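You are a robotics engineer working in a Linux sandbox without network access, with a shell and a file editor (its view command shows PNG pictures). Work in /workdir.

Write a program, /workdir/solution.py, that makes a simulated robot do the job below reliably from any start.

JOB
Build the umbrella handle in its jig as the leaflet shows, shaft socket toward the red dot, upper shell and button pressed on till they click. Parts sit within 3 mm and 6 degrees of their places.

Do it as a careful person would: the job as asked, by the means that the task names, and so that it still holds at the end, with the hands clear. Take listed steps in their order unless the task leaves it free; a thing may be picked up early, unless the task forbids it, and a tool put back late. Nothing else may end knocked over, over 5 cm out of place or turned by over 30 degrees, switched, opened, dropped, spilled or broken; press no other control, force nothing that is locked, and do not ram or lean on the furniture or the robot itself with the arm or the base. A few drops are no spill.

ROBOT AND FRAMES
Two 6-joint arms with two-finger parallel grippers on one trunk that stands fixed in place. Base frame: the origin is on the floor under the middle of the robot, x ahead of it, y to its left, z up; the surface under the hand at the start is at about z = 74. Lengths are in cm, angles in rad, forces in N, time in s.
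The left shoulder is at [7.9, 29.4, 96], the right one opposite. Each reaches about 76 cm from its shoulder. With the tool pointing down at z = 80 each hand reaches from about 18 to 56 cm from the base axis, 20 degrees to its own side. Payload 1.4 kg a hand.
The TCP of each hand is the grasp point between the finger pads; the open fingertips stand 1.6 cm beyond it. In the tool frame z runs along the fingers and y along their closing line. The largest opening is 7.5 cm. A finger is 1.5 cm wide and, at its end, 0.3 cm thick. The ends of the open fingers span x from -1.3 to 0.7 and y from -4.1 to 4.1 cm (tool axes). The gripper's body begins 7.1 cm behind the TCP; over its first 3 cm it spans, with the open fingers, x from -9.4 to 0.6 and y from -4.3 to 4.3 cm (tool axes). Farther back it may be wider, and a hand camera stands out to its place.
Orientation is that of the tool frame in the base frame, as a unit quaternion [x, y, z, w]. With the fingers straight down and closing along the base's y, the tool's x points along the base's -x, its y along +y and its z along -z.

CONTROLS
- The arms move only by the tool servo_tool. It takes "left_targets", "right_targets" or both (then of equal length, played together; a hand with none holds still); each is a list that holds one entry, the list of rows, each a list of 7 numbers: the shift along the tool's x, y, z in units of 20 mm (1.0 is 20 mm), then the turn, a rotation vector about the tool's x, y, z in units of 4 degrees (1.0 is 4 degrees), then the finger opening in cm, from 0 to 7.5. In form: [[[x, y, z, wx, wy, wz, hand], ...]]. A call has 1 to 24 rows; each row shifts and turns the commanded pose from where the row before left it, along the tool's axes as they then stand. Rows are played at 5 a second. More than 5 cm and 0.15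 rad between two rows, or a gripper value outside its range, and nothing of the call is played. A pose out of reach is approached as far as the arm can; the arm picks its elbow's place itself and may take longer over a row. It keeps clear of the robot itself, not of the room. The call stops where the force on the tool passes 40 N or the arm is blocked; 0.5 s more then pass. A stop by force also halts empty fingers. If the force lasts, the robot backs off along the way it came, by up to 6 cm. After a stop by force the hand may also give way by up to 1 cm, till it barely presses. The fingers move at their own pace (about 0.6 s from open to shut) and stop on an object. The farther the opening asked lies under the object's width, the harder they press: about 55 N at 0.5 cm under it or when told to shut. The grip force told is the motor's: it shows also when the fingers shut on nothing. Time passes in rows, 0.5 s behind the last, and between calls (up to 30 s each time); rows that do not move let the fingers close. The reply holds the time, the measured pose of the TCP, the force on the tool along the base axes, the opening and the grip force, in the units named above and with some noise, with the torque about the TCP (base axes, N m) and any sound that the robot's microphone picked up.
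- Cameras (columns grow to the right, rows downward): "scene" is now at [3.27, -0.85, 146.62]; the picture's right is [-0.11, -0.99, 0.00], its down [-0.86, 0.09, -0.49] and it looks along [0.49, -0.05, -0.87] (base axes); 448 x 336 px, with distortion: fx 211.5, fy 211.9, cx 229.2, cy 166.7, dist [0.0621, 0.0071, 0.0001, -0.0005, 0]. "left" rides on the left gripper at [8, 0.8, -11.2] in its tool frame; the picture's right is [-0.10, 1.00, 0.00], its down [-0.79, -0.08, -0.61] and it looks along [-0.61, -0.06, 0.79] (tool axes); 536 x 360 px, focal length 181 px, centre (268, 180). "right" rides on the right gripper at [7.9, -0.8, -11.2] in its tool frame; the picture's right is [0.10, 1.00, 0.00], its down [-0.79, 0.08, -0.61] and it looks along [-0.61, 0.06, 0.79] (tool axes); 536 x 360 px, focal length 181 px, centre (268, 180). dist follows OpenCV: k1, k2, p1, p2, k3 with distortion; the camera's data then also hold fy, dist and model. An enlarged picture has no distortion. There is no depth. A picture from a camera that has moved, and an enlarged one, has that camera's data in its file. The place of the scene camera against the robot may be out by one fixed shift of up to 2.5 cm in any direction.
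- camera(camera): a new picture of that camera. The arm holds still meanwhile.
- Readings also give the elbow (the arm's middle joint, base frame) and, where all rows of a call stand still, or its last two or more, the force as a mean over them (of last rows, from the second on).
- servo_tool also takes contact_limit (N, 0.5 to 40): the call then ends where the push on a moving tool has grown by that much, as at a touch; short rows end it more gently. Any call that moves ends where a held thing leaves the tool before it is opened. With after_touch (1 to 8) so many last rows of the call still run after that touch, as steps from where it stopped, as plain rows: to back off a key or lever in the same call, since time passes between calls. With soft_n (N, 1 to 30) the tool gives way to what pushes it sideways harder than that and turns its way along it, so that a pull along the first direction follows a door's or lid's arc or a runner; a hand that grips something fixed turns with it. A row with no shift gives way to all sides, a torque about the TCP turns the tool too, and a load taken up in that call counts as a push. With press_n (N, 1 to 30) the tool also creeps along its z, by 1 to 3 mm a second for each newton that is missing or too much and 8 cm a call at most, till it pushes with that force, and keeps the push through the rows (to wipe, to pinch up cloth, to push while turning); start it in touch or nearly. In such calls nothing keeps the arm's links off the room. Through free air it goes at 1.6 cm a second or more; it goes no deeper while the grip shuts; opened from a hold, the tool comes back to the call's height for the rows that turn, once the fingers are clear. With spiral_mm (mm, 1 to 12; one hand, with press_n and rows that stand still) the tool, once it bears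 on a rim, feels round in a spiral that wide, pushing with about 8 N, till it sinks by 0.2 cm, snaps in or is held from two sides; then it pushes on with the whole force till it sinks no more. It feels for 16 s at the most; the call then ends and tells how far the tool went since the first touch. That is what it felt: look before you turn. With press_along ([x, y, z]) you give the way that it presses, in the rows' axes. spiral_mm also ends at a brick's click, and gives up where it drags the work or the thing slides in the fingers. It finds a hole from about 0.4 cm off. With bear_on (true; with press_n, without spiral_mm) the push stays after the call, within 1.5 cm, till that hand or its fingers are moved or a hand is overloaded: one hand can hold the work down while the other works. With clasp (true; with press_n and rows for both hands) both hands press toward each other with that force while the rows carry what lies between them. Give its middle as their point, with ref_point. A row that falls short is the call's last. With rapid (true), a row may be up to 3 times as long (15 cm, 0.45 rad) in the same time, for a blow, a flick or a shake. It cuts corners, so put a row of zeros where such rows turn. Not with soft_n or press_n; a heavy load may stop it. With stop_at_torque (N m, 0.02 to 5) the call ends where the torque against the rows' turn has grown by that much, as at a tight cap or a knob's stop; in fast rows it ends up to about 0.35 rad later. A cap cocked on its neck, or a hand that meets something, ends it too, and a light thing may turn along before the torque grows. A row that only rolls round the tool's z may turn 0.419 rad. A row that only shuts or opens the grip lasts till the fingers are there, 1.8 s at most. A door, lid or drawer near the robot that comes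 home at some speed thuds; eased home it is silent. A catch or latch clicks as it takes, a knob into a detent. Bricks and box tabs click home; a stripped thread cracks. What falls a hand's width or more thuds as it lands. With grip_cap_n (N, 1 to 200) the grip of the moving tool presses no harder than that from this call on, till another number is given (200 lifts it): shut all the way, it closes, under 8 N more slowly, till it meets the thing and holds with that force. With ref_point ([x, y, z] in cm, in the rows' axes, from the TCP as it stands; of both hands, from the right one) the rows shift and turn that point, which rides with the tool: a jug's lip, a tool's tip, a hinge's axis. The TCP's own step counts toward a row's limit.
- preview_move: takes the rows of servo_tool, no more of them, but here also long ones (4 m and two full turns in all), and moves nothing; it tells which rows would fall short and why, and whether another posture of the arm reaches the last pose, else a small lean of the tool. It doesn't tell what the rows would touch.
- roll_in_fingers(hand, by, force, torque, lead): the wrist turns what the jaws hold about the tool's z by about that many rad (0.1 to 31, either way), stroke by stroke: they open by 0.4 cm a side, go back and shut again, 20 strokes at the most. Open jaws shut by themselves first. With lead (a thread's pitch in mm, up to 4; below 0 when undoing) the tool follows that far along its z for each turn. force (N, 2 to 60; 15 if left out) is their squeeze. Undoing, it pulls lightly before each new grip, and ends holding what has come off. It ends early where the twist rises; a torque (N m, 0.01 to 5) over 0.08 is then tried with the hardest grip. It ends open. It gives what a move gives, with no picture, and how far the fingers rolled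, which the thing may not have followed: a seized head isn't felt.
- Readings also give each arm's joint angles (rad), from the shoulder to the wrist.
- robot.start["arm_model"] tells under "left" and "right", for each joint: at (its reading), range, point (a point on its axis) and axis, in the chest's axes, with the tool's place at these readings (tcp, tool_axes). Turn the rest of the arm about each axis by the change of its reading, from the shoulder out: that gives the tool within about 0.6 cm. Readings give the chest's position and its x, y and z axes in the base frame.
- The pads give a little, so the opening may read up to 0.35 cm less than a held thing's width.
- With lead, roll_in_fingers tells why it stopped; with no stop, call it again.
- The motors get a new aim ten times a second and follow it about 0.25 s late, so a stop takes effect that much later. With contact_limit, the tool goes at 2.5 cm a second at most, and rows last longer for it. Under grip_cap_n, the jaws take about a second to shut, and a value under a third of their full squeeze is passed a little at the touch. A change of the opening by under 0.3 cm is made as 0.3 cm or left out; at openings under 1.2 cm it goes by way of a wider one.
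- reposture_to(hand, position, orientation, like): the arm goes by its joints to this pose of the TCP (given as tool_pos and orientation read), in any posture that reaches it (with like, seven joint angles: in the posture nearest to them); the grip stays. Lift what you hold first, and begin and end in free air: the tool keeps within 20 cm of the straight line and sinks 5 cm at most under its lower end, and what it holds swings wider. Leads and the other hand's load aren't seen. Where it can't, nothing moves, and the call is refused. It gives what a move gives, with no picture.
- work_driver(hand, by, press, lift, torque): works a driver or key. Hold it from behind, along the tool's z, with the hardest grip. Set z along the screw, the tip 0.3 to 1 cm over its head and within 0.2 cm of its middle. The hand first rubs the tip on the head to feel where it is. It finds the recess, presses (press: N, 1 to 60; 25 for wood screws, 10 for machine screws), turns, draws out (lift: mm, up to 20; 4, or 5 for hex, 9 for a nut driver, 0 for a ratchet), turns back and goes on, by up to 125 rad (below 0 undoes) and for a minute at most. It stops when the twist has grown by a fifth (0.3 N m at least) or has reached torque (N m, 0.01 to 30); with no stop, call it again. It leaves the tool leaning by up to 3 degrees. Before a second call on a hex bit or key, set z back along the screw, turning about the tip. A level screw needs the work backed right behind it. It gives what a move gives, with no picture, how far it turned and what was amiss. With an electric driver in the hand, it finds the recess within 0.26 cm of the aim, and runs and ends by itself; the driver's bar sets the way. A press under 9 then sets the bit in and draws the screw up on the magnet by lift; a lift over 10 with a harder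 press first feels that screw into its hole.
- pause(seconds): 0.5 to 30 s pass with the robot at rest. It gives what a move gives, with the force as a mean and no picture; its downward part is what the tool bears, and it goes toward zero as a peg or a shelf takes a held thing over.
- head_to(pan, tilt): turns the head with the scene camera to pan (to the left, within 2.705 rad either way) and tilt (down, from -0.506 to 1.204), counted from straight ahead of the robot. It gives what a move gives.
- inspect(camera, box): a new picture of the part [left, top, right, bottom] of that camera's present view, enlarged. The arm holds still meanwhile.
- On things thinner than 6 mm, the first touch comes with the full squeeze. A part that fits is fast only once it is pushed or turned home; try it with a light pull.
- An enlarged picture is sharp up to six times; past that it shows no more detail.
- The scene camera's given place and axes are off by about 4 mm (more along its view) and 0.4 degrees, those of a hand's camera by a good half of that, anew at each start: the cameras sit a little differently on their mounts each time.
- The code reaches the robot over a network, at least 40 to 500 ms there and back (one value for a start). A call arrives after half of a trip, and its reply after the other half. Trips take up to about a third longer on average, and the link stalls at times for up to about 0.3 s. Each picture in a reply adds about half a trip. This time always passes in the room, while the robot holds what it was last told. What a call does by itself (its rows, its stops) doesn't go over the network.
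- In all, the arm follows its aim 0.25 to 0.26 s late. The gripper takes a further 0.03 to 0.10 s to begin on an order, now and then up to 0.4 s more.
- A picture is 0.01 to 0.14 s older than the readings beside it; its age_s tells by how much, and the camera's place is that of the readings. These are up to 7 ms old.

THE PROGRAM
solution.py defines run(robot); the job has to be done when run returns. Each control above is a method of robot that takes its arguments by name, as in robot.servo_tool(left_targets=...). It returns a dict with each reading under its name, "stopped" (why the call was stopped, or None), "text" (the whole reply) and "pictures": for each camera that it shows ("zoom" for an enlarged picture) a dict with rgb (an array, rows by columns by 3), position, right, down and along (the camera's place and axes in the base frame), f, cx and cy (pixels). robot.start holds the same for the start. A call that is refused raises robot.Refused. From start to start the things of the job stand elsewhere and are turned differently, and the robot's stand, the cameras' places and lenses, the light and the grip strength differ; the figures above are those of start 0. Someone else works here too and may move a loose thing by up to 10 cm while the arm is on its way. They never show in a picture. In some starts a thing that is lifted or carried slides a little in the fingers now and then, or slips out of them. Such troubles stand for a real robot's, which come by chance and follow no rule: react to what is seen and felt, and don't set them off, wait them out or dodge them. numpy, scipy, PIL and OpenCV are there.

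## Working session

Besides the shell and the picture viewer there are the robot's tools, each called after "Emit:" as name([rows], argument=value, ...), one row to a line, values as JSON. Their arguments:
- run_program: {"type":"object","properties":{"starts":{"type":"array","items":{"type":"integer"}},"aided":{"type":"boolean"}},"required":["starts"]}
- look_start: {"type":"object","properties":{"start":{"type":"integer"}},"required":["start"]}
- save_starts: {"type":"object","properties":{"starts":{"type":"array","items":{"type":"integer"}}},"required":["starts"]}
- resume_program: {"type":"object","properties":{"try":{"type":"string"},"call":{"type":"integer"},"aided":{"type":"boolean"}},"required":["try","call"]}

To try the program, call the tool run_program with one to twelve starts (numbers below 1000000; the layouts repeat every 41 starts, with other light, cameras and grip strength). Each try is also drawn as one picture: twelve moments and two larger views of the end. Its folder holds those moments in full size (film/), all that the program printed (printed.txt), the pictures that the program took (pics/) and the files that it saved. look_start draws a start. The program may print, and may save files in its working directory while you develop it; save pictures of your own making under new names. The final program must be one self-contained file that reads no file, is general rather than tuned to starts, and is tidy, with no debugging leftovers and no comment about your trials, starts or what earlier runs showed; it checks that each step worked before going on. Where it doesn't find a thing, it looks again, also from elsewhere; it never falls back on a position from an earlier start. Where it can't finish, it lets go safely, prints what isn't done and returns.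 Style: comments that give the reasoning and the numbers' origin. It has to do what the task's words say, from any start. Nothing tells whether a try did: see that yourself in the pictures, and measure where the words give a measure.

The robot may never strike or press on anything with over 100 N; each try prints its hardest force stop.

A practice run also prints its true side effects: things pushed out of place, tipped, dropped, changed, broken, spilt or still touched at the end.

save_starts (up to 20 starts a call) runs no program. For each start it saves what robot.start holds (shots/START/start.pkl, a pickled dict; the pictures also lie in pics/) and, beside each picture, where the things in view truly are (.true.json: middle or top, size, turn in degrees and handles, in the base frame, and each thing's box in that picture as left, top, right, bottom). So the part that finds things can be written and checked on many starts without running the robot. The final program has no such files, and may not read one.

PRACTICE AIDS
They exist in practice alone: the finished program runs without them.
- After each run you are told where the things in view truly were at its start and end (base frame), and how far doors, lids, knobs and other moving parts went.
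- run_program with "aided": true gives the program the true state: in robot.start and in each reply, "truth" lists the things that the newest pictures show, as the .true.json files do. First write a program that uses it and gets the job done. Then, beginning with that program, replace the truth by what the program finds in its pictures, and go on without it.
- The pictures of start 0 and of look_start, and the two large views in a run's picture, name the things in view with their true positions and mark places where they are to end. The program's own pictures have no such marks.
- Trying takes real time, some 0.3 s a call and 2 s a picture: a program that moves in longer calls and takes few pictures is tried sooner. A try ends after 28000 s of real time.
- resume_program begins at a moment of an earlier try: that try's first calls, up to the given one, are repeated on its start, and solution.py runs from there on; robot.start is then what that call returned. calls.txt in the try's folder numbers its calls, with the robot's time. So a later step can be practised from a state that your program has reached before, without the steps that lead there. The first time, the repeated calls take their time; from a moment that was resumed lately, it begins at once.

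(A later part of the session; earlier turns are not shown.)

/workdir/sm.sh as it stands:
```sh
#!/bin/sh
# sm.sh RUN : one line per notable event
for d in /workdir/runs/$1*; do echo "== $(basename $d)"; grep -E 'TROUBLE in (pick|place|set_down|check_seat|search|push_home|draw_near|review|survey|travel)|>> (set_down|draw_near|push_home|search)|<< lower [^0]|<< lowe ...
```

Emit:
run_program(starts=[208,209,211,213,214,215,217,218,219,242])

```text
start 208: the program ran to its end; ended at 1212 s after 703 calls; force stops 0; side effects: none; picture: runs/048_start208/film.png
truly, at the start (base frame, cm): blue lower shell middle [33.1, 6.1, 75.2], turned 151.0 degrees; cream shaft socket middle [46.1, -0.8, 75.0], turned -135.0 degrees; steel spring middle [42.3, 3.0, 74.4], turned -144.0 degrees; white catch middle [47.2, -12.8, 74.5], turned 72.0 degrees; yellow lock block middle [35.5, 23.0, 74.8], turned 150.0 degrees; black strap eye middle [44.9, 24.3, 74.5], turned 150.0 degrees; blue upper shell middle [52.5, -7.5, 75.0], turned -88.0 degrees; red button middle [64.6, -2.4, 74.6], turned 125.0 degrees; leaflet middle [65.3, 22.7, 87.3], turned -47.0 degrees
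truly, at the end (base frame, cm): blue lower shell middle [51.3, 11.0, 76.2], turned -45.0 degrees; cream shaft socket middle [53.9, 8.4, 76.4], turned -45.0 degrees; steel spring middle [51.1, 11.3, 75.8], turned 32.0 degrees; white catch middle [51.4, 10.9, 76.8], turned -45.0 degrees; yellow lock block middle [49.5, 12.7, 76.2], turned 135.0 degrees; black strap eye middle [47.7, 14.5, 75.9], turned -45.0 degrees; blue upper shell middle [51.3, 11.0, 77.4], turned -45.0 degrees; red button middle [51.0, 11.2, 78.6], turned 146.0 degrees
truly, parts that move: light switch rocker turns from -7 (shut) to 7 (open) degrees: 7 at the start, 7 to 7 on the way, 7 at the end; small brown carton left bottom flap turns from 90 (shut) to 0 (open) degrees: 0 at the start, 0 to 0 on the way, 0 at the end; small brown carton front bottom flap turns from 90 (shut) to 0 (open) degrees: 0 at the start, 0 to 0 on the way, 0 at the end; small brown carton left wall turns from 90 (shut) to 0 (open) degrees: 2 at the start, 2 to 2 on the way, 2 at the end; small brown carton left top flap turns from 90 (shut) to 0 (open) degrees: 0 at the start, 0 to 0 on the way, 0 at the end
The handle is built.
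calls 703 clock 1212 real 1737 cpu 103

start 209: the program ran to its end; ended at 1028 s after 623 calls; force stops 0; side effects: none; picture: runs/048_start209/film.png
truly, at the start (base frame, cm): blue lower shell middle [42.7, 8.5, 75.2], turned 90.0 degrees; cream shaft socket middle [46.9, -10.6, 75.0], turned 147.0 degrees; white catch middle [58.4, -14.0, 74.5], turned -139.0 degrees; yellow lock block middle [46.2, -16.8, 74.8], turned -122.0 degrees; black strap eye middle [47.4, -28.2, 74.5], turned 48.0 degrees; blue upper shell middle [39.3, -2.7, 75.0], turned -62.0 degrees; red button middle [40.1, -17.3, 74.6], turned 120.0 degrees; leaflet middle [65.0, 9.7, 87.3], turned -47.0 degrees; blue parts box middle [66.5, -41.0, 76.0], turned -41.0 degrees
truly, at the end (base frame, cm): blue lower shell middle [51.2, -3.2, 76.2], turned -45.0 degrees; cream shaft socket middle [53.8, -5.8, 76.4], turned -45.0 degrees; yellow lock block middle [49.4, -1.5, 76.2], turned -45.0 degrees; black strap eye middle [47.6, 0.3, 75.9], turned -45.0 degrees; blue upper shell middle [51.2, -3.2, 77.4], turned -45.0 degrees; red button middle [51.0, -3.0, 78.6], turned 129.0 degrees
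truly, parts that move: light switch rocker turns from -7 (shut) to 7 (open) degrees: 7 at the start, 7 to 7 on the way, 7 at the end; small brown carton left bottom flap turns from 90 (shut) to 0 (open) degrees: 0 at the start, 0 to 0 on the way, 0 at the end; small brown carton left top flap turns from 90 (shut) to 0 (open) degrees: 0 at the start, 0 to 0 on the way, 0 at the end; small brown carton left wall turns from 90 (shut) to 0 (open) degrees: 2 at the start, 2 to 2 on the way, 2 at the end; small brown carton front bottom flap turns from 90 (shut) to 0 (open) degrees: 0 at the start, 0 to 0 on the way, 0 at the end
The handle is built.
calls 623 clock 1028 real 1530 cpu 118

start 211: the program ran to its end; ended at 791 s after 491 calls; force stops 0; side effects: none; picture: runs/048_start211/film.png
truly, at the start (base frame, cm): blue lower shell middle [48.2, 19.2, 75.2], turned -168.0 degrees; cream shaft socket middle [29.7, 23.6, 75.0], turned 55.0 degrees; steel spring middle [43.9, -14.6, 74.4], turned -161.0 degrees; white catch middle [21.6, -11.8, 74.5], turned 51.0 degrees; yellow lock block middle [34.0, 13.2, 74.8], turned -83.0 degrees; black strap eye middle [42.5, -8.7, 74.5], turned -35.0 degrees; blue upper shell middle [34.7, 4.6, 75.0], turned -76.0 degrees; red button middle [29.4, -5.2, 74.6], turned -159.0 degrees; blue parts box middle [28.0, -31.0, 76.0], turned -86.0 degrees; yellow parts box middle [38.0, -31.0, 76.0], turned -93.0 degrees; green parts box middle [48.0, -31.0, 76.0], turned -88.0 degrees; leaflet middle [65.6, 0.2, 87.3], turned -90.0 degrees
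truly, at the end (base frame, cm): blue lower shell middle [44.0, 6.5, 76.2], turned -90.0 degrees; cream shaft socket middle [44.0, 2.7, 76.4], turned -90.0 degrees; steel spring middle [44.0, 6.8, 75.8], turned 136.0 degrees; white catch middle [44.0, 6.3, 76.8], turned -89.0 degrees; yellow lock block middle [44.0, 8.9, 76.2], turned -90.0 degrees; black strap eye middle [44.0, 11.4, 75.9], turned -89.0 degrees; blue upper shell middle [44.0, 6.5, 77.4], turned -90.0 degrees; red button middle [44.0, 6.8, 78.6], turned -108.0 degrees; small brown carton left bottom flap middle [29.0, -51.5, 74.9], turned to 0.0 degrees (shut 90.0, open 0.0); small brown carton front bottom flap middle [28.6, -55.0, 74.2], turned to 0.0 degrees (shut 90.0, open 0.0); blue parts box middle [28.0, -31.0, 76.0], turned -86.0 degrees; small brown carton left wall middle [38.0, -51.5, 74.9], turned to 2.0 degrees (shut 90.0, open 0.0); small brown carton back bottom flap middle [28.6, -72.0, 75.2], turned to 0.0 degrees (shut 90.0, open 0.0); small brown carton middle [38.0, -55.0, 74.2], turned -90.0 degrees; yellow parts box middle [38.0, -31.0, 76.0], turned -93.0 degrees; small brown carton back wall middle [38.0, -72.0, 75.2], turned to 178.0 degrees (shut 90.0, open 0.0)
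truly, parts that move: small brown carton left bottom flap turns from 90 (shut) to 0 (open) degrees: 0 at the start, 0 to 0 on the way, 0 at the end; small brown carton left wall turns from 90 (shut) to 0 (open) degrees: 2 at the start, 2 to 2 on the way, 2 at the end; small brown carton front bottom flap turns from 90 (shut) to 0 (open) degrees: 0 at the start, 0 to 0 on the way, 0 at the end; small brown carton left top flap turns from 90 (shut) to 0 (open) degrees: 0 at the start, 0 to 0 on the way, 0 at the end; small brown carton back wall turns from 90 (shut) to 0 (open) degrees: 178 at the start, 178 to 178 on the way, 178 at the end; small brown carton front top flap turns from 90 (shut) to 0 (open) degrees: 0 at the start, 0 to 0 on the way, 0 at the end; small brown carton back bottom flap turns from 90 (shut) to 0 (open) degrees: 0 at the start, 0 to 0 on the way, 0 at the end
spring: the spring is not where it was
The handle is built.
calls 491 clock 791 real 1184 cpu 89

start 213: the program ran to its end; ended at 1273 s after 690 calls; force stops 0; side effects: none; picture: runs/048_start213/film.png
truly, at the start (base frame, cm): blue lower shell middle [36.1, 19.0, 75.2], turned 8.0 degrees; cream shaft socket middle [50.6, -11.0, 75.0], turned 64.0 degrees; white catch middle [39.1, 4.0, 74.5], turned 87.0 degrees; yellow lock block middle [29.1, 6.9, 74.8], turned 170.0 degrees; black strap eye middle [42.2, 25.3, 74.5], turned -45.0 degrees; blue upper shell middle [59.9, -8.9, 75.0], turned 156.0 degrees; red button middle [52.1, 18.5, 74.6], turned -6.0 degrees; leaflet middle [68.8, 21.9, 87.3], turned -40.0 degrees
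truly, at the end (base frame, cm): blue lower shell middle [51.2, 11.0, 76.2], turned -45.0 degrees; cream shaft socket middle [53.9, 8.3, 76.4], turned -45.0 degrees; white catch middle [51.4, 10.8, 76.8], turned -45.0 degrees; yellow lock block middle [49.5, 12.7, 76.2], turned 134.0 degrees; black strap eye middle [47.7, 14.5, 75.9], turned -45.0 degrees; blue upper shell middle [51.2, 11.0, 77.4], turned -45.0 degrees; red button middle [51.0, 11.2, 78.6], turned 1.0 degrees
truly, parts that move: light switch rocker turns from -7 (shut) to 7 (open) degrees: 7 at the start, 7 to 7 on the way, 7 at the end; small brown carton left bottom flap turns from 90 (shut) to 0 (open) degrees: 0 at the start, 0 to 0 on the way, 0 at the end; small brown carton front bottom flap turns from 90 (shut) to 0 (open) degrees: 0 at the start, 0 to 0 on the way, 0 at the end; small brown carton left wall turns from 90 (shut) to 0 (open) degrees: 2 at the start, 2 to 2 on the way, 2 at the end; small brown carton left top flap turns from 90 (shut) to 0 (open) degrees: 0 at the start, 0 to 0 on the way, 0 at the end
strap eye: the strap eye is not where it was
The handle is built.
calls 690 clock 1273 real 1853 cpu 122

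start 214: the program ran to its end; ended at 1022 s after 599 calls; force stops 0; side effects: none; picture: runs/048_start214/film.png
truly, at the start (base frame, cm): blue lower shell middle [42.3, 16.9, 75.2], turned -101.0 degrees; cream shaft socket middle [57.7, 6.9, 75.0], turned 144.0 degrees; steel spring middle [40.8, -5.5, 74.4], turned 44.0 degrees; white catch middle [49.8, -4.5, 74.5], turned -46.0 degrees; yellow lock block middle [47.6, -16.9, 74.8], turned 169.0 degrees; black strap eye middle [33.8, -4.2, 74.5], turned -94.0 degrees; blue upper shell middle [63.2, -12.3, 75.0], turned 109.0 degrees; red button middle [42.8, -2.5, 74.6], turned 105.0 degrees; leaflet middle [70.5, 15.1, 87.3], turned -43.0 degrees
truly, at the end (base frame, cm): blue lower shell middle [51.2, 3.9, 76.2], turned -45.0 degrees; cream shaft socket middle [53.9, 1.2, 76.4], turned -45.0 degrees; steel spring middle [51.0, 4.1, 75.8], turned -146.0 degrees; white catch middle [51.4, 3.8, 76.8], turned -45.0 degrees; yellow lock block middle [49.5, 5.7, 76.2], turned 135.0 degrees; black strap eye middle [47.7, 7.4, 75.9], turned -45.0 degrees; blue upper shell middle [51.2, 3.9, 77.4], turned -45.0 degrees; red button middle [51.0, 4.1, 78.6], turned 131.0 degrees
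truly, parts that move: small brown carton left bottom flap turns from 90 (shut) to 0 (open) degrees: 0 at the start, 0 to 0 on the way, 0 at the end; small brown carton front bottom flap turns from 90 (shut) to 0 (open) degrees: 0 at the start, 0 to 0 on the way, 0 at the end; small brown carton left wall turns from 90 (shut) to 0 (open) degrees: 2 at the start, 2 to 2 on the way, 2 at the end; small brown carton left top flap turns from 90 (shut) to 0 (open) degrees: 0 at the start, 0 to 0 on the way, 0 at the end; small brown carton front top flap turns from 90 (shut) to 0 (open) degrees: 0 at the start, 0 to 0 on the way, 0 at the end
The handle is built.
calls 599 clock 1022 real 1562 cpu 110

start 215: the program ran to its end; ended at 1057 s after 658 calls; force stops 0; side effects: none; picture: runs/048_start215/film.png
truly, at the start (base frame, cm): blue lower shell middle [36.6, 19.7, 75.2], turned 7.0 degrees; cream shaft socket middle [60.3, -12.7, 75.0], turned -42.0 degrees; steel spring middle [42.2, -10.3, 74.4], turned 87.0 degrees; white catch middle [52.3, -3.6, 74.5], turned 78.0 degrees; yellow lock block middle [24.6, 9.2, 74.8], turned 42.0 degrees; black strap eye middle [62.5, 11.1, 74.5], turned -176.0 degrees; blue upper shell middle [39.6, 3.7, 75.0], turned -159.0 degrees; red button middle [41.7, 13.4, 74.6], turned -54.0 degrees; leaflet middle [67.6, 26.2, 87.3], turned -41.0 degrees
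truly, at the end (base frame, cm): blue lower shell middle [51.2, 11.0, 76.2], turned -45.0 degrees; cream shaft socket middle [53.8, 8.3, 76.4], turned -45.0 degrees; steel spring middle [51.0, 11.2, 75.8], turned 47.0 degrees; white catch middle [51.4, 10.8, 76.8], turned -45.0 degrees; yellow lock block middle [49.5, 12.7, 76.2], turned 135.0 degrees; black strap eye middle [47.7, 14.5, 75.9], turned -45.0 degrees; blue upper shell middle [51.2, 11.0, 77.4], turned -45.0 degrees; red button middle [51.0, 11.2, 78.6], turned 2.0 degrees
truly, parts that move: light switch rocker turns from -7 (shut) to 7 (open) degrees: 7 at the start, 7 to 7 on the way, 7 at the end; small brown carton left bottom flap turns from 90 (shut) to 0 (open) degrees: 0 at the start, 0 to 0 on the way, 0 at the end; small brown carton front bottom flap turns from 90 (shut) to 0 (open) degrees: 0 at the start, 0 to 0 on the way, 0 at the end; small brown carton left wall turns from 90 (shut) to 0 (open) degrees: 2 at the start, 2 to 2 on the way, 2 at the end; small brown carton left top flap turns from 90 (shut) to 0 (open) degrees: 0 at the start, 0 to 0 on the way, 0 at the end
strap eye: the strap eye is not where it was
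spring: the fingers are held up over the spring
upper shell: the upper shell is not where it was
upper shell: the fingers are held up over the upper shell
upper shell: the upper shell is not where it was
The handle is built.
calls 658 clock 1057 real 1607 cpu 139

start 217: the program ran to its end; ended at 1090 s after 731 calls; force stops 0; side effects: none; picture: runs/048_start217/film.png
truly, at the start (base frame, cm): blue lower shell middle [45.2, 20.2, 75.2], turned -31.0 degrees; cream shaft socket middle [30.4, -17.7, 75.0], turned -180.0 degrees; steel spring middle [37.7, -0.6, 74.4], turned -110.0 degrees; white catch middle [38.1, -13.0, 74.5], turned -67.0 degrees; yellow lock block middle [38.9, -20.3, 74.8], turned 23.0 degrees; black strap eye middle [33.3, 8.7, 74.5], turned -137.0 degrees; blue upper shell middle [46.6, -9.3, 75.0], turned 74.0 degrees; red button middle [34.7, -7.8, 74.6], turned -119.0 degrees; blue parts box middle [28.0, -31.0, 76.0], turned -86.0 degrees; yellow parts box middle [38.0, -31.0, 76.0], turned -93.0 degrees; green parts box middle [48.0, -31.0, 76.0], turned -88.0 degrees; leaflet middle [64.9, 1.4, 87.3], turned -85.0 degrees; small brown carton left bottom flap middle [29.0, -51.5, 74.9], turned to 0.0 degrees (shut 90.0, open 0.0)
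truly, at the end (base frame, cm): blue lower shell middle [44.0, 6.5, 76.2], turned -90.0 degrees; cream shaft socket middle [44.0, 2.8, 76.4], turned -90.0 degrees; steel spring middle [44.0, 6.8, 75.8], turned -125.0 degrees; white catch middle [44.0, 6.4, 76.8], turned -91.0 degrees; yellow lock block middle [44.0, 9.0, 76.2], turned 90.0 degrees; black strap eye middle [44.0, 11.5, 75.9], turned -91.0 degrees; blue upper shell middle [44.0, 6.5, 77.4], turned -91.0 degrees; red button middle [44.0, 6.8, 78.6], turned -120.0 degrees; small brown carton left bottom flap middle [29.0, -51.5, 74.9], turned to 0.0 degrees (shut 90.0, open 0.0); small brown carton front bottom flap middle [28.6, -55.0, 74.2], turned to 0.0 degrees (shut 90.0, open 0.0); small brown carton back bottom flap middle [28.6, -72.0, 75.2], turned to 0.0 degrees (shut 90.0, open 0.0); blue parts box middle [28.0, -31.0, 76.0], turned -86.0 degrees; small brown carton left wall middle [38.0, -51.5, 74.9], turned to 2.0 degrees (shut 90.0, open 0.0); small brown carton back wall middle [38.0, -72.0, 75.2], turned to 178.0 degrees (shut 90.0, open 0.0); yellow parts box middle [38.0, -31.0, 76.0], turned -93.0 degrees; small brown carton left top flap middle [47.0, -51.5, 74.9], turned to 0.0 degrees (shut 90.0, open 0.0)
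truly, parts that move: small brown carton left bottom flap turns from 90 (shut) to 0 (open) degrees: 0 at the start, 0 to 0 on the way, 0 at the end; small brown carton left wall turns from 90 (shut) to 0 (open) degrees: 2 at the start, 2 to 2 on the way, 2 at the end; small brown carton front bottom flap turns from 90 (shut) to 0 (open) degrees: 0 at the start, 0 to 0 on the way, 0 at the end; small brown carton left top flap turns from 90 (shut) to 0 (open) degrees: 0 at the start, 0 to 0 on the way, 0 at the end; small brown carton back bottom flap turns from 90 (shut) to 0 (open) degrees: 0 at the start, 0 to 0 on the way, 0 at the end; small brown carton back wall turns from 90 (shut) to 0 (open) degrees: 178 at the start, 178 to 178 on the way, 178 at the end; small brown carton front top flap turns from 90 (shut) to 0 (open) degrees: 0 at the start, 0 to 0 on the way, 0 at the end
catch: the catch does not go in
The handle is built.
calls 731 clock 1090 real 1827 cpu 118

start 218: the program ran to its end; ended at 1056 s after 656 calls; force stops 0; side effects: none; picture: runs/048_start218/film.png
truly, at the start (base frame, cm): blue lower shell middle [37.6, 5.6, 75.2], turned -137.0 degrees; cream shaft socket middle [41.5, -3.8, 75.0], turned -132.0 degrees; steel spring middle [30.8, 7.4, 74.4], turned 125.0 degrees; white catch middle [59.9, 6.4, 74.5], turned -152.0 degrees; yellow lock block middle [58.6, -2.3, 74.8], turned -161.0 degrees; black strap eye middle [57.2, -12.0, 74.5], turned -149.0 degrees; blue upper shell middle [50.4, 2.7, 75.0], turned -22.0 degrees; red button middle [29.1, 19.5, 74.6], turned 120.0 degrees; blue parts box middle [62.9, -23.3, 76.0], turned -41.0 degrees; leaflet middle [66.2, 25.1, 87.3], turned -52.0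 degrees; yellow parts box middle [70.0, -16.3, 76.0], turned -48.0 degrees
truly, at the end (base frame, cm): blue lower shell middle [47.8, 14.5, 76.2], turned -45.0 degrees; cream shaft socket middle [50.4, 11.9, 76.4], turned -46.0 degrees; white catch middle [47.9, 14.3, 76.8], turned -46.0 degrees; black strap eye middle [44.3, 18.0, 75.9], turned -44.0 degrees; blue upper shell middle [47.8, 14.5, 77.4], turned -45.0 degrees; red button middle [47.6, 14.7, 78.6], turned 149.0 degrees
truly, parts that move: small brown carton left bottom flap turns from 90 (shut) to 0 (open) degrees: 0 at the start, 0 to 0 on the way, 0 at the end; small brown carton front bottom flap turns from 90 (shut) to 0 (open) degrees: 0 at the start, 0 to 0 on the way, 0 at the end; small brown carton left wall turns from 90 (shut) to 0 (open) degrees: 2 at the start, 2 to 2 on the way, 2 at the end
catch: the catch is not where it was
The handle is built.
calls 656 clock 1056 real 1540 cpu 109

start 219: the program ran to its end; ended at 1216 s after 677 calls; force stops 0; side effects: none; picture: runs/048_start219/film.png
truly, at the start (base frame, cm): blue lower shell middle [36.2, 13.9, 75.2], turned -11.0 degrees; cream shaft socket middle [58.9, 18.3, 75.0], turned -103.0 degrees; steel spring middle [27.5, -12.6, 74.4], turned 27.0 degrees; white catch middle [32.9, 1.6, 74.5], turned -77.0 degrees; yellow lock block middle [51.0, 13.2, 74.8], turned 154.0 degrees; black strap eye middle [38.3, -22.8, 74.5], turned -34.0 degrees; blue upper shell middle [53.1, -14.2, 75.0], turned -110.0 degrees; red button middle [45.4, -12.7, 74.6], turned 167.0 degrees; blue parts box middle [33.0, -36.0, 76.0], turned -86.0 degrees; small brown carton left bottom flap middle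 [34.0, -56.5, 74.9], turned to 0.0 degrees (shut 90.0, open 0.0); small brown carton front bottom flap middle [33.6, -60.0, 74.2], turned to 0.0 degrees (shut 90.0, open 0.0); yellow parts box middle [43.0, -36.0, 76.0], turned -93.0 degrees; small brown carton left wall middle [43.0, -56.5, 74.9], turned to 2.0 degrees (shut 90.0, open 0.0); small brown carton middle [43.0, -60.0, 74.2], turned -90.0 degrees; green parts box middle [53.0, -36.0, 76.0], turned -88.0 degrees; small brown carton left top flap middle [52.0, -56.5, 74.9], turned to 0.0 degrees (shut 90.0, open 0.0)
truly, at the end (base frame, cm): blue lower shell middle [49.0, 1.6, 76.2], turned -90.0 degrees; cream shaft socket middle [48.9, -2.1, 76.4], turned -90.0 degrees; steel spring middle [49.0, 1.8, 75.8], turned -164.0 degrees; white catch middle [49.0, 1.4, 76.8], turned -92.0 degrees; yellow lock block middle [48.9, 4.1, 76.2], turned -91.0 degrees; black strap eye middle [49.0, 6.5, 75.9], turned -90.0 degrees; blue upper shell middle [49.0, 1.6, 77.4], turned -90.0 degrees; red button middle [48.9, 1.9, 78.6], turned -122.0 degrees; small brown carton left bottom flap middle [34.0, -56.5, 74.9], turned to 0.0 degrees (shut 90.0, open 0.0); small brown carton front bottom flap middle [33.6, -60.0, 74.2], turned to 0.0 degrees (shut 90.0, open 0.0); blue parts box middle [33.6, -34.5, 76.0], turned -86.0 degrees; small brown carton left wall middle [43.0, -56.5, 74.9], turned to 2.0 degrees (shut 90.0, open 0.0); small brown carton middle [43.0, -60.0, 74.2], turned -90.0 degrees; small brown carton back bottom flap middle [33.6, -77.0, 75.2], turned to 0.0 degrees (shut 90.0, open 0.0); yellow parts box middle [43.0, -36.0, 76.0], turned -93.0 degrees
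truly, parts that move: small brown carton left bottom flap turns from 90 (shut) to 0 (open) degrees: 0 at the start, 0 to 0 on the way, 0 at the end; small brown carton front bottom flap turns from 90 (shut) to 0 (open) degrees: 0 at the start, 0 to 0 on the way, 0 at the end; small brown carton left wall turns from 90 (shut) to 0 (open) degrees: 2 at the start, 2 to 2 on the way, 2 at the end; small brown carton left top flap turns from 90 (shut) to 0 (open) degrees: 0 at the start, 0 to 0 on the way, 0 at the end; small brown carton back bottom flap turns from 90 (shut) to 0 (open) degrees: 0 at the start, 0 to 0 on the way, 0 at the end; small brown carton back wall turns from 90 (shut) to 0 (open) degrees: 178 at the start, 178 to 178 on the way, 178 at the end; small brown carton front top flap turns from 90 (shut) to 0 (open) degrees: 0 at the start, 0 to 0 on the way, 0 at the end
strap eye: the strap eye is not where it was
strap eye: the left arm was stopped: stopped in row 18 (left hand): the held thing left the tool; the commanded pose is now the measured one
The handle is built.
calls 677 clock 1216 real 1785 cpu 124

start 242: the program ran to its end; ended at 1200 s after 678 calls; force stops 0; side effects: none; picture: runs/048_start242/film.png
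truly, at the start (base frame, cm): blue lower shell middle [47.4, 18.9, 75.2], turned -115.0 degrees; cream shaft socket middle [74.8, -8.4, 75.0], turned -30.0 degrees; steel spring middle [30.3, 9.2, 74.4], turned -80.0 degrees; white catch middle [43.6, 6.4, 74.5], turned -3.0 degrees; yellow lock block middle [36.2, 11.9, 74.8], turned -133.0 degrees; black strap eye middle [56.4, -17.6, 74.5], turned -125.0 degrees; blue upper shell middle [59.6, -7.8, 75.0], turned -177.0 degrees; red button middle [37.1, 16.5, 74.6], turned -136.0 degrees
truly, at the end (base frame, cm): blue lower shell middle [58.4, 11.0, 76.2], turned -45.0 degrees; cream shaft socket middle [61.1, 8.3, 76.4], turned -45.0 degrees; white catch middle [58.5, 10.9, 76.8], turned -43.0 degrees; yellow lock block middle [56.6, 12.7, 76.2], turned 135.0 degrees; black strap eye middle [54.8, 14.5, 75.9], turned -44.0 degrees; blue upper shell middle [58.4, 11.0, 77.4], turned -44.0 degrees; red button middle [58.2, 11.2, 78.6], turned 99.0 degrees
truly, parts that move: small brown carton left bottom flap turns from 90 (shut) to 0 (open) degrees: 0 at the start, 0 to 0 on the way, 0 at the end; small brown carton front bottom flap turns from 90 (shut) to 0 (open) degrees: 0 at the start, 0 to 0 on the way, 0 at the end; small brown carton left wall turns from 90 (shut) to 0 (open) degrees: 2 at the start, 2 to 2 on the way, 2 at the end; small brown carton left top flap turns from 90 (shut) to 0 (open) degrees: 0 at the start, 0 to 0 on the way, 0 at the end; small brown carton front top flap turns from 90 (shut) to 0 (open) degrees: 0 at the start, 0 to 0 on the way, 0 at the end
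catch: the catch is not where it was
The handle is built.
calls 678 clock 1200 real 1711 cpu 121
```

```bash
cd /workdir; for s in 215 217 219; do ./sm.sh 048_start$s; done; echo; grep -B22 -A3 "TROUBLE in pick the fingers are held up" runs/048_start215/log.txt | grep -v "is_reversed\|way " | cut -c1-165
```

```text
== 048_start215
45 |0|;90 lower 0.66;92 sweep False 0.01
97 |1|
149 |2|;158 pick the strap eye is not where it was;163 search strap eye;184 set_down strap eye left;200 lower 0.23
252 |3|
300 |4|;314 pick the fingers are held up over the spring;357 lower 0.44
389 |5|;405 set_down catch left;418 lower 0.39
475 |6|;492 pick the upper shell is not where it was;497 search upper shell;516 pick the fingers are held up over the upper shell;535 pick the upper shell is not where it was;541 search upper shell;589 lower 0.13;596 snap@10N
602 |7|;648 snap@10N;
== 048_start217
48 |0|;93 lower 0.57;95 sweep False 0.03
100 |1|
138 |2|
179 |3|
232 |4|
277 |5|;322 lower 0.81;324 sweep True -0.54;330 lower 0.12;380 lower 1.2;412 lower 0.13;431 lower 1.22;462 lower 0.12;489 lower 1.21;518 lower 0.12;522 place the catch does not go in;525 set_down catch left;537 lower 0.35
606 |6|;662 lower 0.12;670 snap@13N
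676 |7|;723 snap@-0N;
== 048_start219
49 |0|;90 lower 0.54;92 sweep False 0.0
97 |1|
140 |2|;144 pick the strap eye is not where it was;149 search strap eye;187 servo_tool left {} STOP stopped in row 18 (left hand): the held thing left the tool; the commanded pose is;187 travel the left arm was stopped: stopped in row 18 (left hand): the held thing left the tool; the commande;187 place the left arm was stopped: stopped in row 18 (left hand): the held thing left the tool; the commanded;193 search strap eye;238 set_down strap eye left;253 lower 0.39
313 |3|;349 lower 0.43;350 sweep True -0.22
357 |4|
405 |5|
455 |6|;487 set_down upper shell right;504 lower 0.43;558 snap@14N
564 |7|;629 push_home button;665 lower 0.81;670 snap@7N;

[ 300   495.5] << shows_at_seat True
[ 300   495.5]    misfit lock block 0.36 [ 0.032 -0.001  0.042] [   0.8   -2.7 -179.9]
[ 300   495.5] << check_seat True
[ 300   495.5] CHECKPOINT 4 300
[ 300   495.5] >> install spring
[ 300   495.5] >> plan spring
[ 300   495.5] >> pick spring left w1.05 grip pitch -20 cost 0.9
[ 300   495.5] >> travel left [ 41.9 -10.8  80. ]
[ 303   505.4]  grip 2.45 gap 2.5 moved [-0.09 -0.01 -0.02]
[ 304   505.4] #144 left  spring       ok  sup 0.83 col 0.79 share 1.00 chi   2.0 d 19 off [-0.49  -0.311  0.833] [0.1 0.3 0.1] 
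[ 305   507.9]  gl l [ 41.77 -10.79  78.47] r-a [0.1  0.01 0.5 ] dq [  0 -10   0   5   3  -6] F [0.58, -0.45, 0.44] gap 2.5 
[ 306   507.9] #145 left  spring       ok  sup 0.90 col 0.73 share 1.00 chi   0.9 d 17 off [-0.163 -0.142  0.765] [0.1 0.1 0.2] 
[ 307   510.2]  gl l [ 41.71 -10.89  76.64] r-a [ 0.06 -0.09  0.47] dq [ 1 -5 -9 12  2  0] F [0.56, -0.18, 0.41] gap 2.5 
[ 308   510.2] #146 left  spring       ok  sup 0.88 col 0.67 share 1.00 chi   1.0 d 16 off [-0.04  -0.057 -0.071] [ 0.  -0.1  0.4] 
[ 309   511.8]  gl l [ 41.69 -10.82  76.33] r-a [ 0.1  -0.1   0.69] dq [  0  -8 -12  19   1   0] F [0.17, 0.67, 2.84] gap 2.5 
[ 310   511.8] #147 left  spring       ok  sup 0.92 col 0.67 share 1.00 chi   0.3 d 16 off [-0.016  0.007 -0.096] [ 0.1 -0.1  0.2] 
[ 311   513.4]  gl l [ 41.68 -10.81  76.32] r-a [ 0.16 -0.1   0.95] dq [  0 -12 -14  24   0  -1] F [2.04, 0.18, 3.15] gap 2.5 
[ 312   513.4] #148 left  spring       ok  sup 0.90 col 0.66 share 1.00 chi   0.2 d 16 off [-0.006  0.006 -0.092] [ 0.  -0.1  0.2] 
[ 313   515.0]  gl l [ 41.67 -10.82  76.29] r-a [ 0.21 -0.1   1.2 ] dq [ -1 -15 -19  32   0  -1] F [-1.0, 2.29, 4.04] gap 2.5 
[ 314   515.0] #149 left  spring       ok  sup 0.91 col 0.68 share 1.00 chi   0.4 d 16 off [-0.011 -0.    -0.104] [ 0.  -0.1  0.1] 
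[ 314   515.0] << TROUBLE in pick the fingers are held up over the spring
[ 314   515.0] >> recover spring
[ 315   516.3]  gl l [ 41.61 -10.76  76.42] r-a [-0.18  0.19 -0.26] dq [ 0 -3 15 -6  1  0] F None gap 2.5 
[ 316   518.5]  gl l [ 41.55 -10.88  78.63] r-a [-0.21  0.08 -0.53] dq [ 1  5  9 -6  0  1] F [0.03, 0.56, -0.98] gap 2.5 
--
[ 502   773.0] #260 left  upper shell  ok  sup 0.77 col 0.50 share 1.00 chi   6.4 d 16 off [-0.39   0.173  0.515] [ 0.1  0.3 -0.5] 
[ 502   773.0] << confirm True
[ 502   773.0] << scan True
[ 502   773.0] << search True
[ 502   773.0]    misfit upper shell 54.77 [ -3.476 -13.232  -0.455] [  97.1 -151.1    0.8]
[ 502   773.0] >> plan upper shell
[ 502   773.0] >> pick upper shell left w3.8 LOOSE pitch -131 cost 21.2
[ 502   773.0] >> travel left [32.3  1.2 78.5]
[ 506   796.5]  grip 5.2 gap 5.22 moved [-0.18  0.07  0.09]
[ 507   796.5] #261 left  upper shell  ok  sup 0.74 col 0.35 share 1.00 chi   1.2 d 22 off [-0.26  -0.077 -0.089] [-0.5 -0.2  0.1] 
[ 509   799.3]  gl l [33.72  1.66 77.48] r-a [-0.17 -0.09  0.3 ] dq [ 5 -8  0 13  2  8] F [-0.61, 0.33, 0.9] gap 5.22 
[ 510   799.3] #262 left  upper shell  ok  sup 0.69 col 0.21 share 1.00 chi   0.9 d 20 off [-0.02   0.07   0.032] [ 0.1  0.  -0.1] 
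[ 511   801.5]  gl l [35.04  2.02 76.35] r-a [-0.12 -0.23  0.36] dq [  6 -10   0   4   2   2] F [-0.91, 0.08, 0.92] gap 5.22 
[ 512   801.5] #263 left  upper shell  ok  sup 0.59 col 0.26 share 1.00 chi  17.6 d 18 off [0.196 0.218 0.401] [-0.6  0.3  0.1] 
[ 513   803.0]  gl l [35.24  2.02 76.34] r-a [-0.11 -0.42  0.75] dq [  9 -17  -6  19   4   1] F [-3.39, -0.22, 5.79] gap 5.18 
[ 514   803.0] #264 left  upper shell  ok  sup 0.59 col 0.32 share 1.00 chi   3.1 d 18 off [0.035 0.01  0.096] [-0.1  0.1  0.1] 
[ 515   804.6]  gl l [35.24  2.06 76.33] r-a [-0.1  -0.61  1.2 ] dq [ 15 -27  -8  26  14   2] F [-4.86, -0.16, 8.33] gap 5.18 
[ 516   804.6] #265 left  upper shell  ok  sup 0.59 col 0.39 share 1.00 chi   3.4 d 18 off [ 0.069 -0.022  0.081] [-0.1  0.1  0.1] 
[ 516   804.6] << TROUBLE in pick the fingers are held up over the upper shell
[ 516   804.6] >> recover upper shell
[ 517   806.0]  gl l [35.29  2.07 76.66] r-a [-0.12  0.1  -0.1 ] dq [ 1  5 -8 20  1 11] F None gap 5.22 
[ 518   808.1]  gl l [35.12  2.17 79.  ] r-a [-0.24  0.14 -0.19] dq [ 3  3  0 12  1 10] F [0.37, -0.65, -1.36] gap 5.22 
```

```bash
cd /workdir; ls; ls src bak; wc -l src/*.py; ls runs | tail -15
```

```text
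bak
build.sh
dev
lg.sh
log.txt
mk.sh
mont.py
ov
pics
res.sh
runs
shots
sm.sh
solution.py
src
start0
tmp
bak:
src_1
src_10
src_11
src_12
src_2
src_3
src_4
src_5
src_6
src_7
src_8
src_9

src:
00_header.py
10_geometry.py
20_shapes.py
30_parts.py
35_steps.py
40_vision.py
50_belief.py
60_arms.py
70_room.py
75_plans.py
80_job.py
    21 src/00_header.py
    69 src/10_geometry.py
   157 src/20_shapes.py
   121 src/30_parts.py
    81 src/35_steps.py
   424 src/40_vision.py
    93 src/50_belief.py
   292 src/60_arms.py
   458 src/70_room.py
   258 src/75_plans.py
   601 src/80_job.py
  2575 total
045_start93
045_start98
045_start99
046_start107
047_start89
048_start208
048_start209
048_start211
048_start213
048_start214
048_start215
048_start217
048_start218
048_start219
048_start242
```

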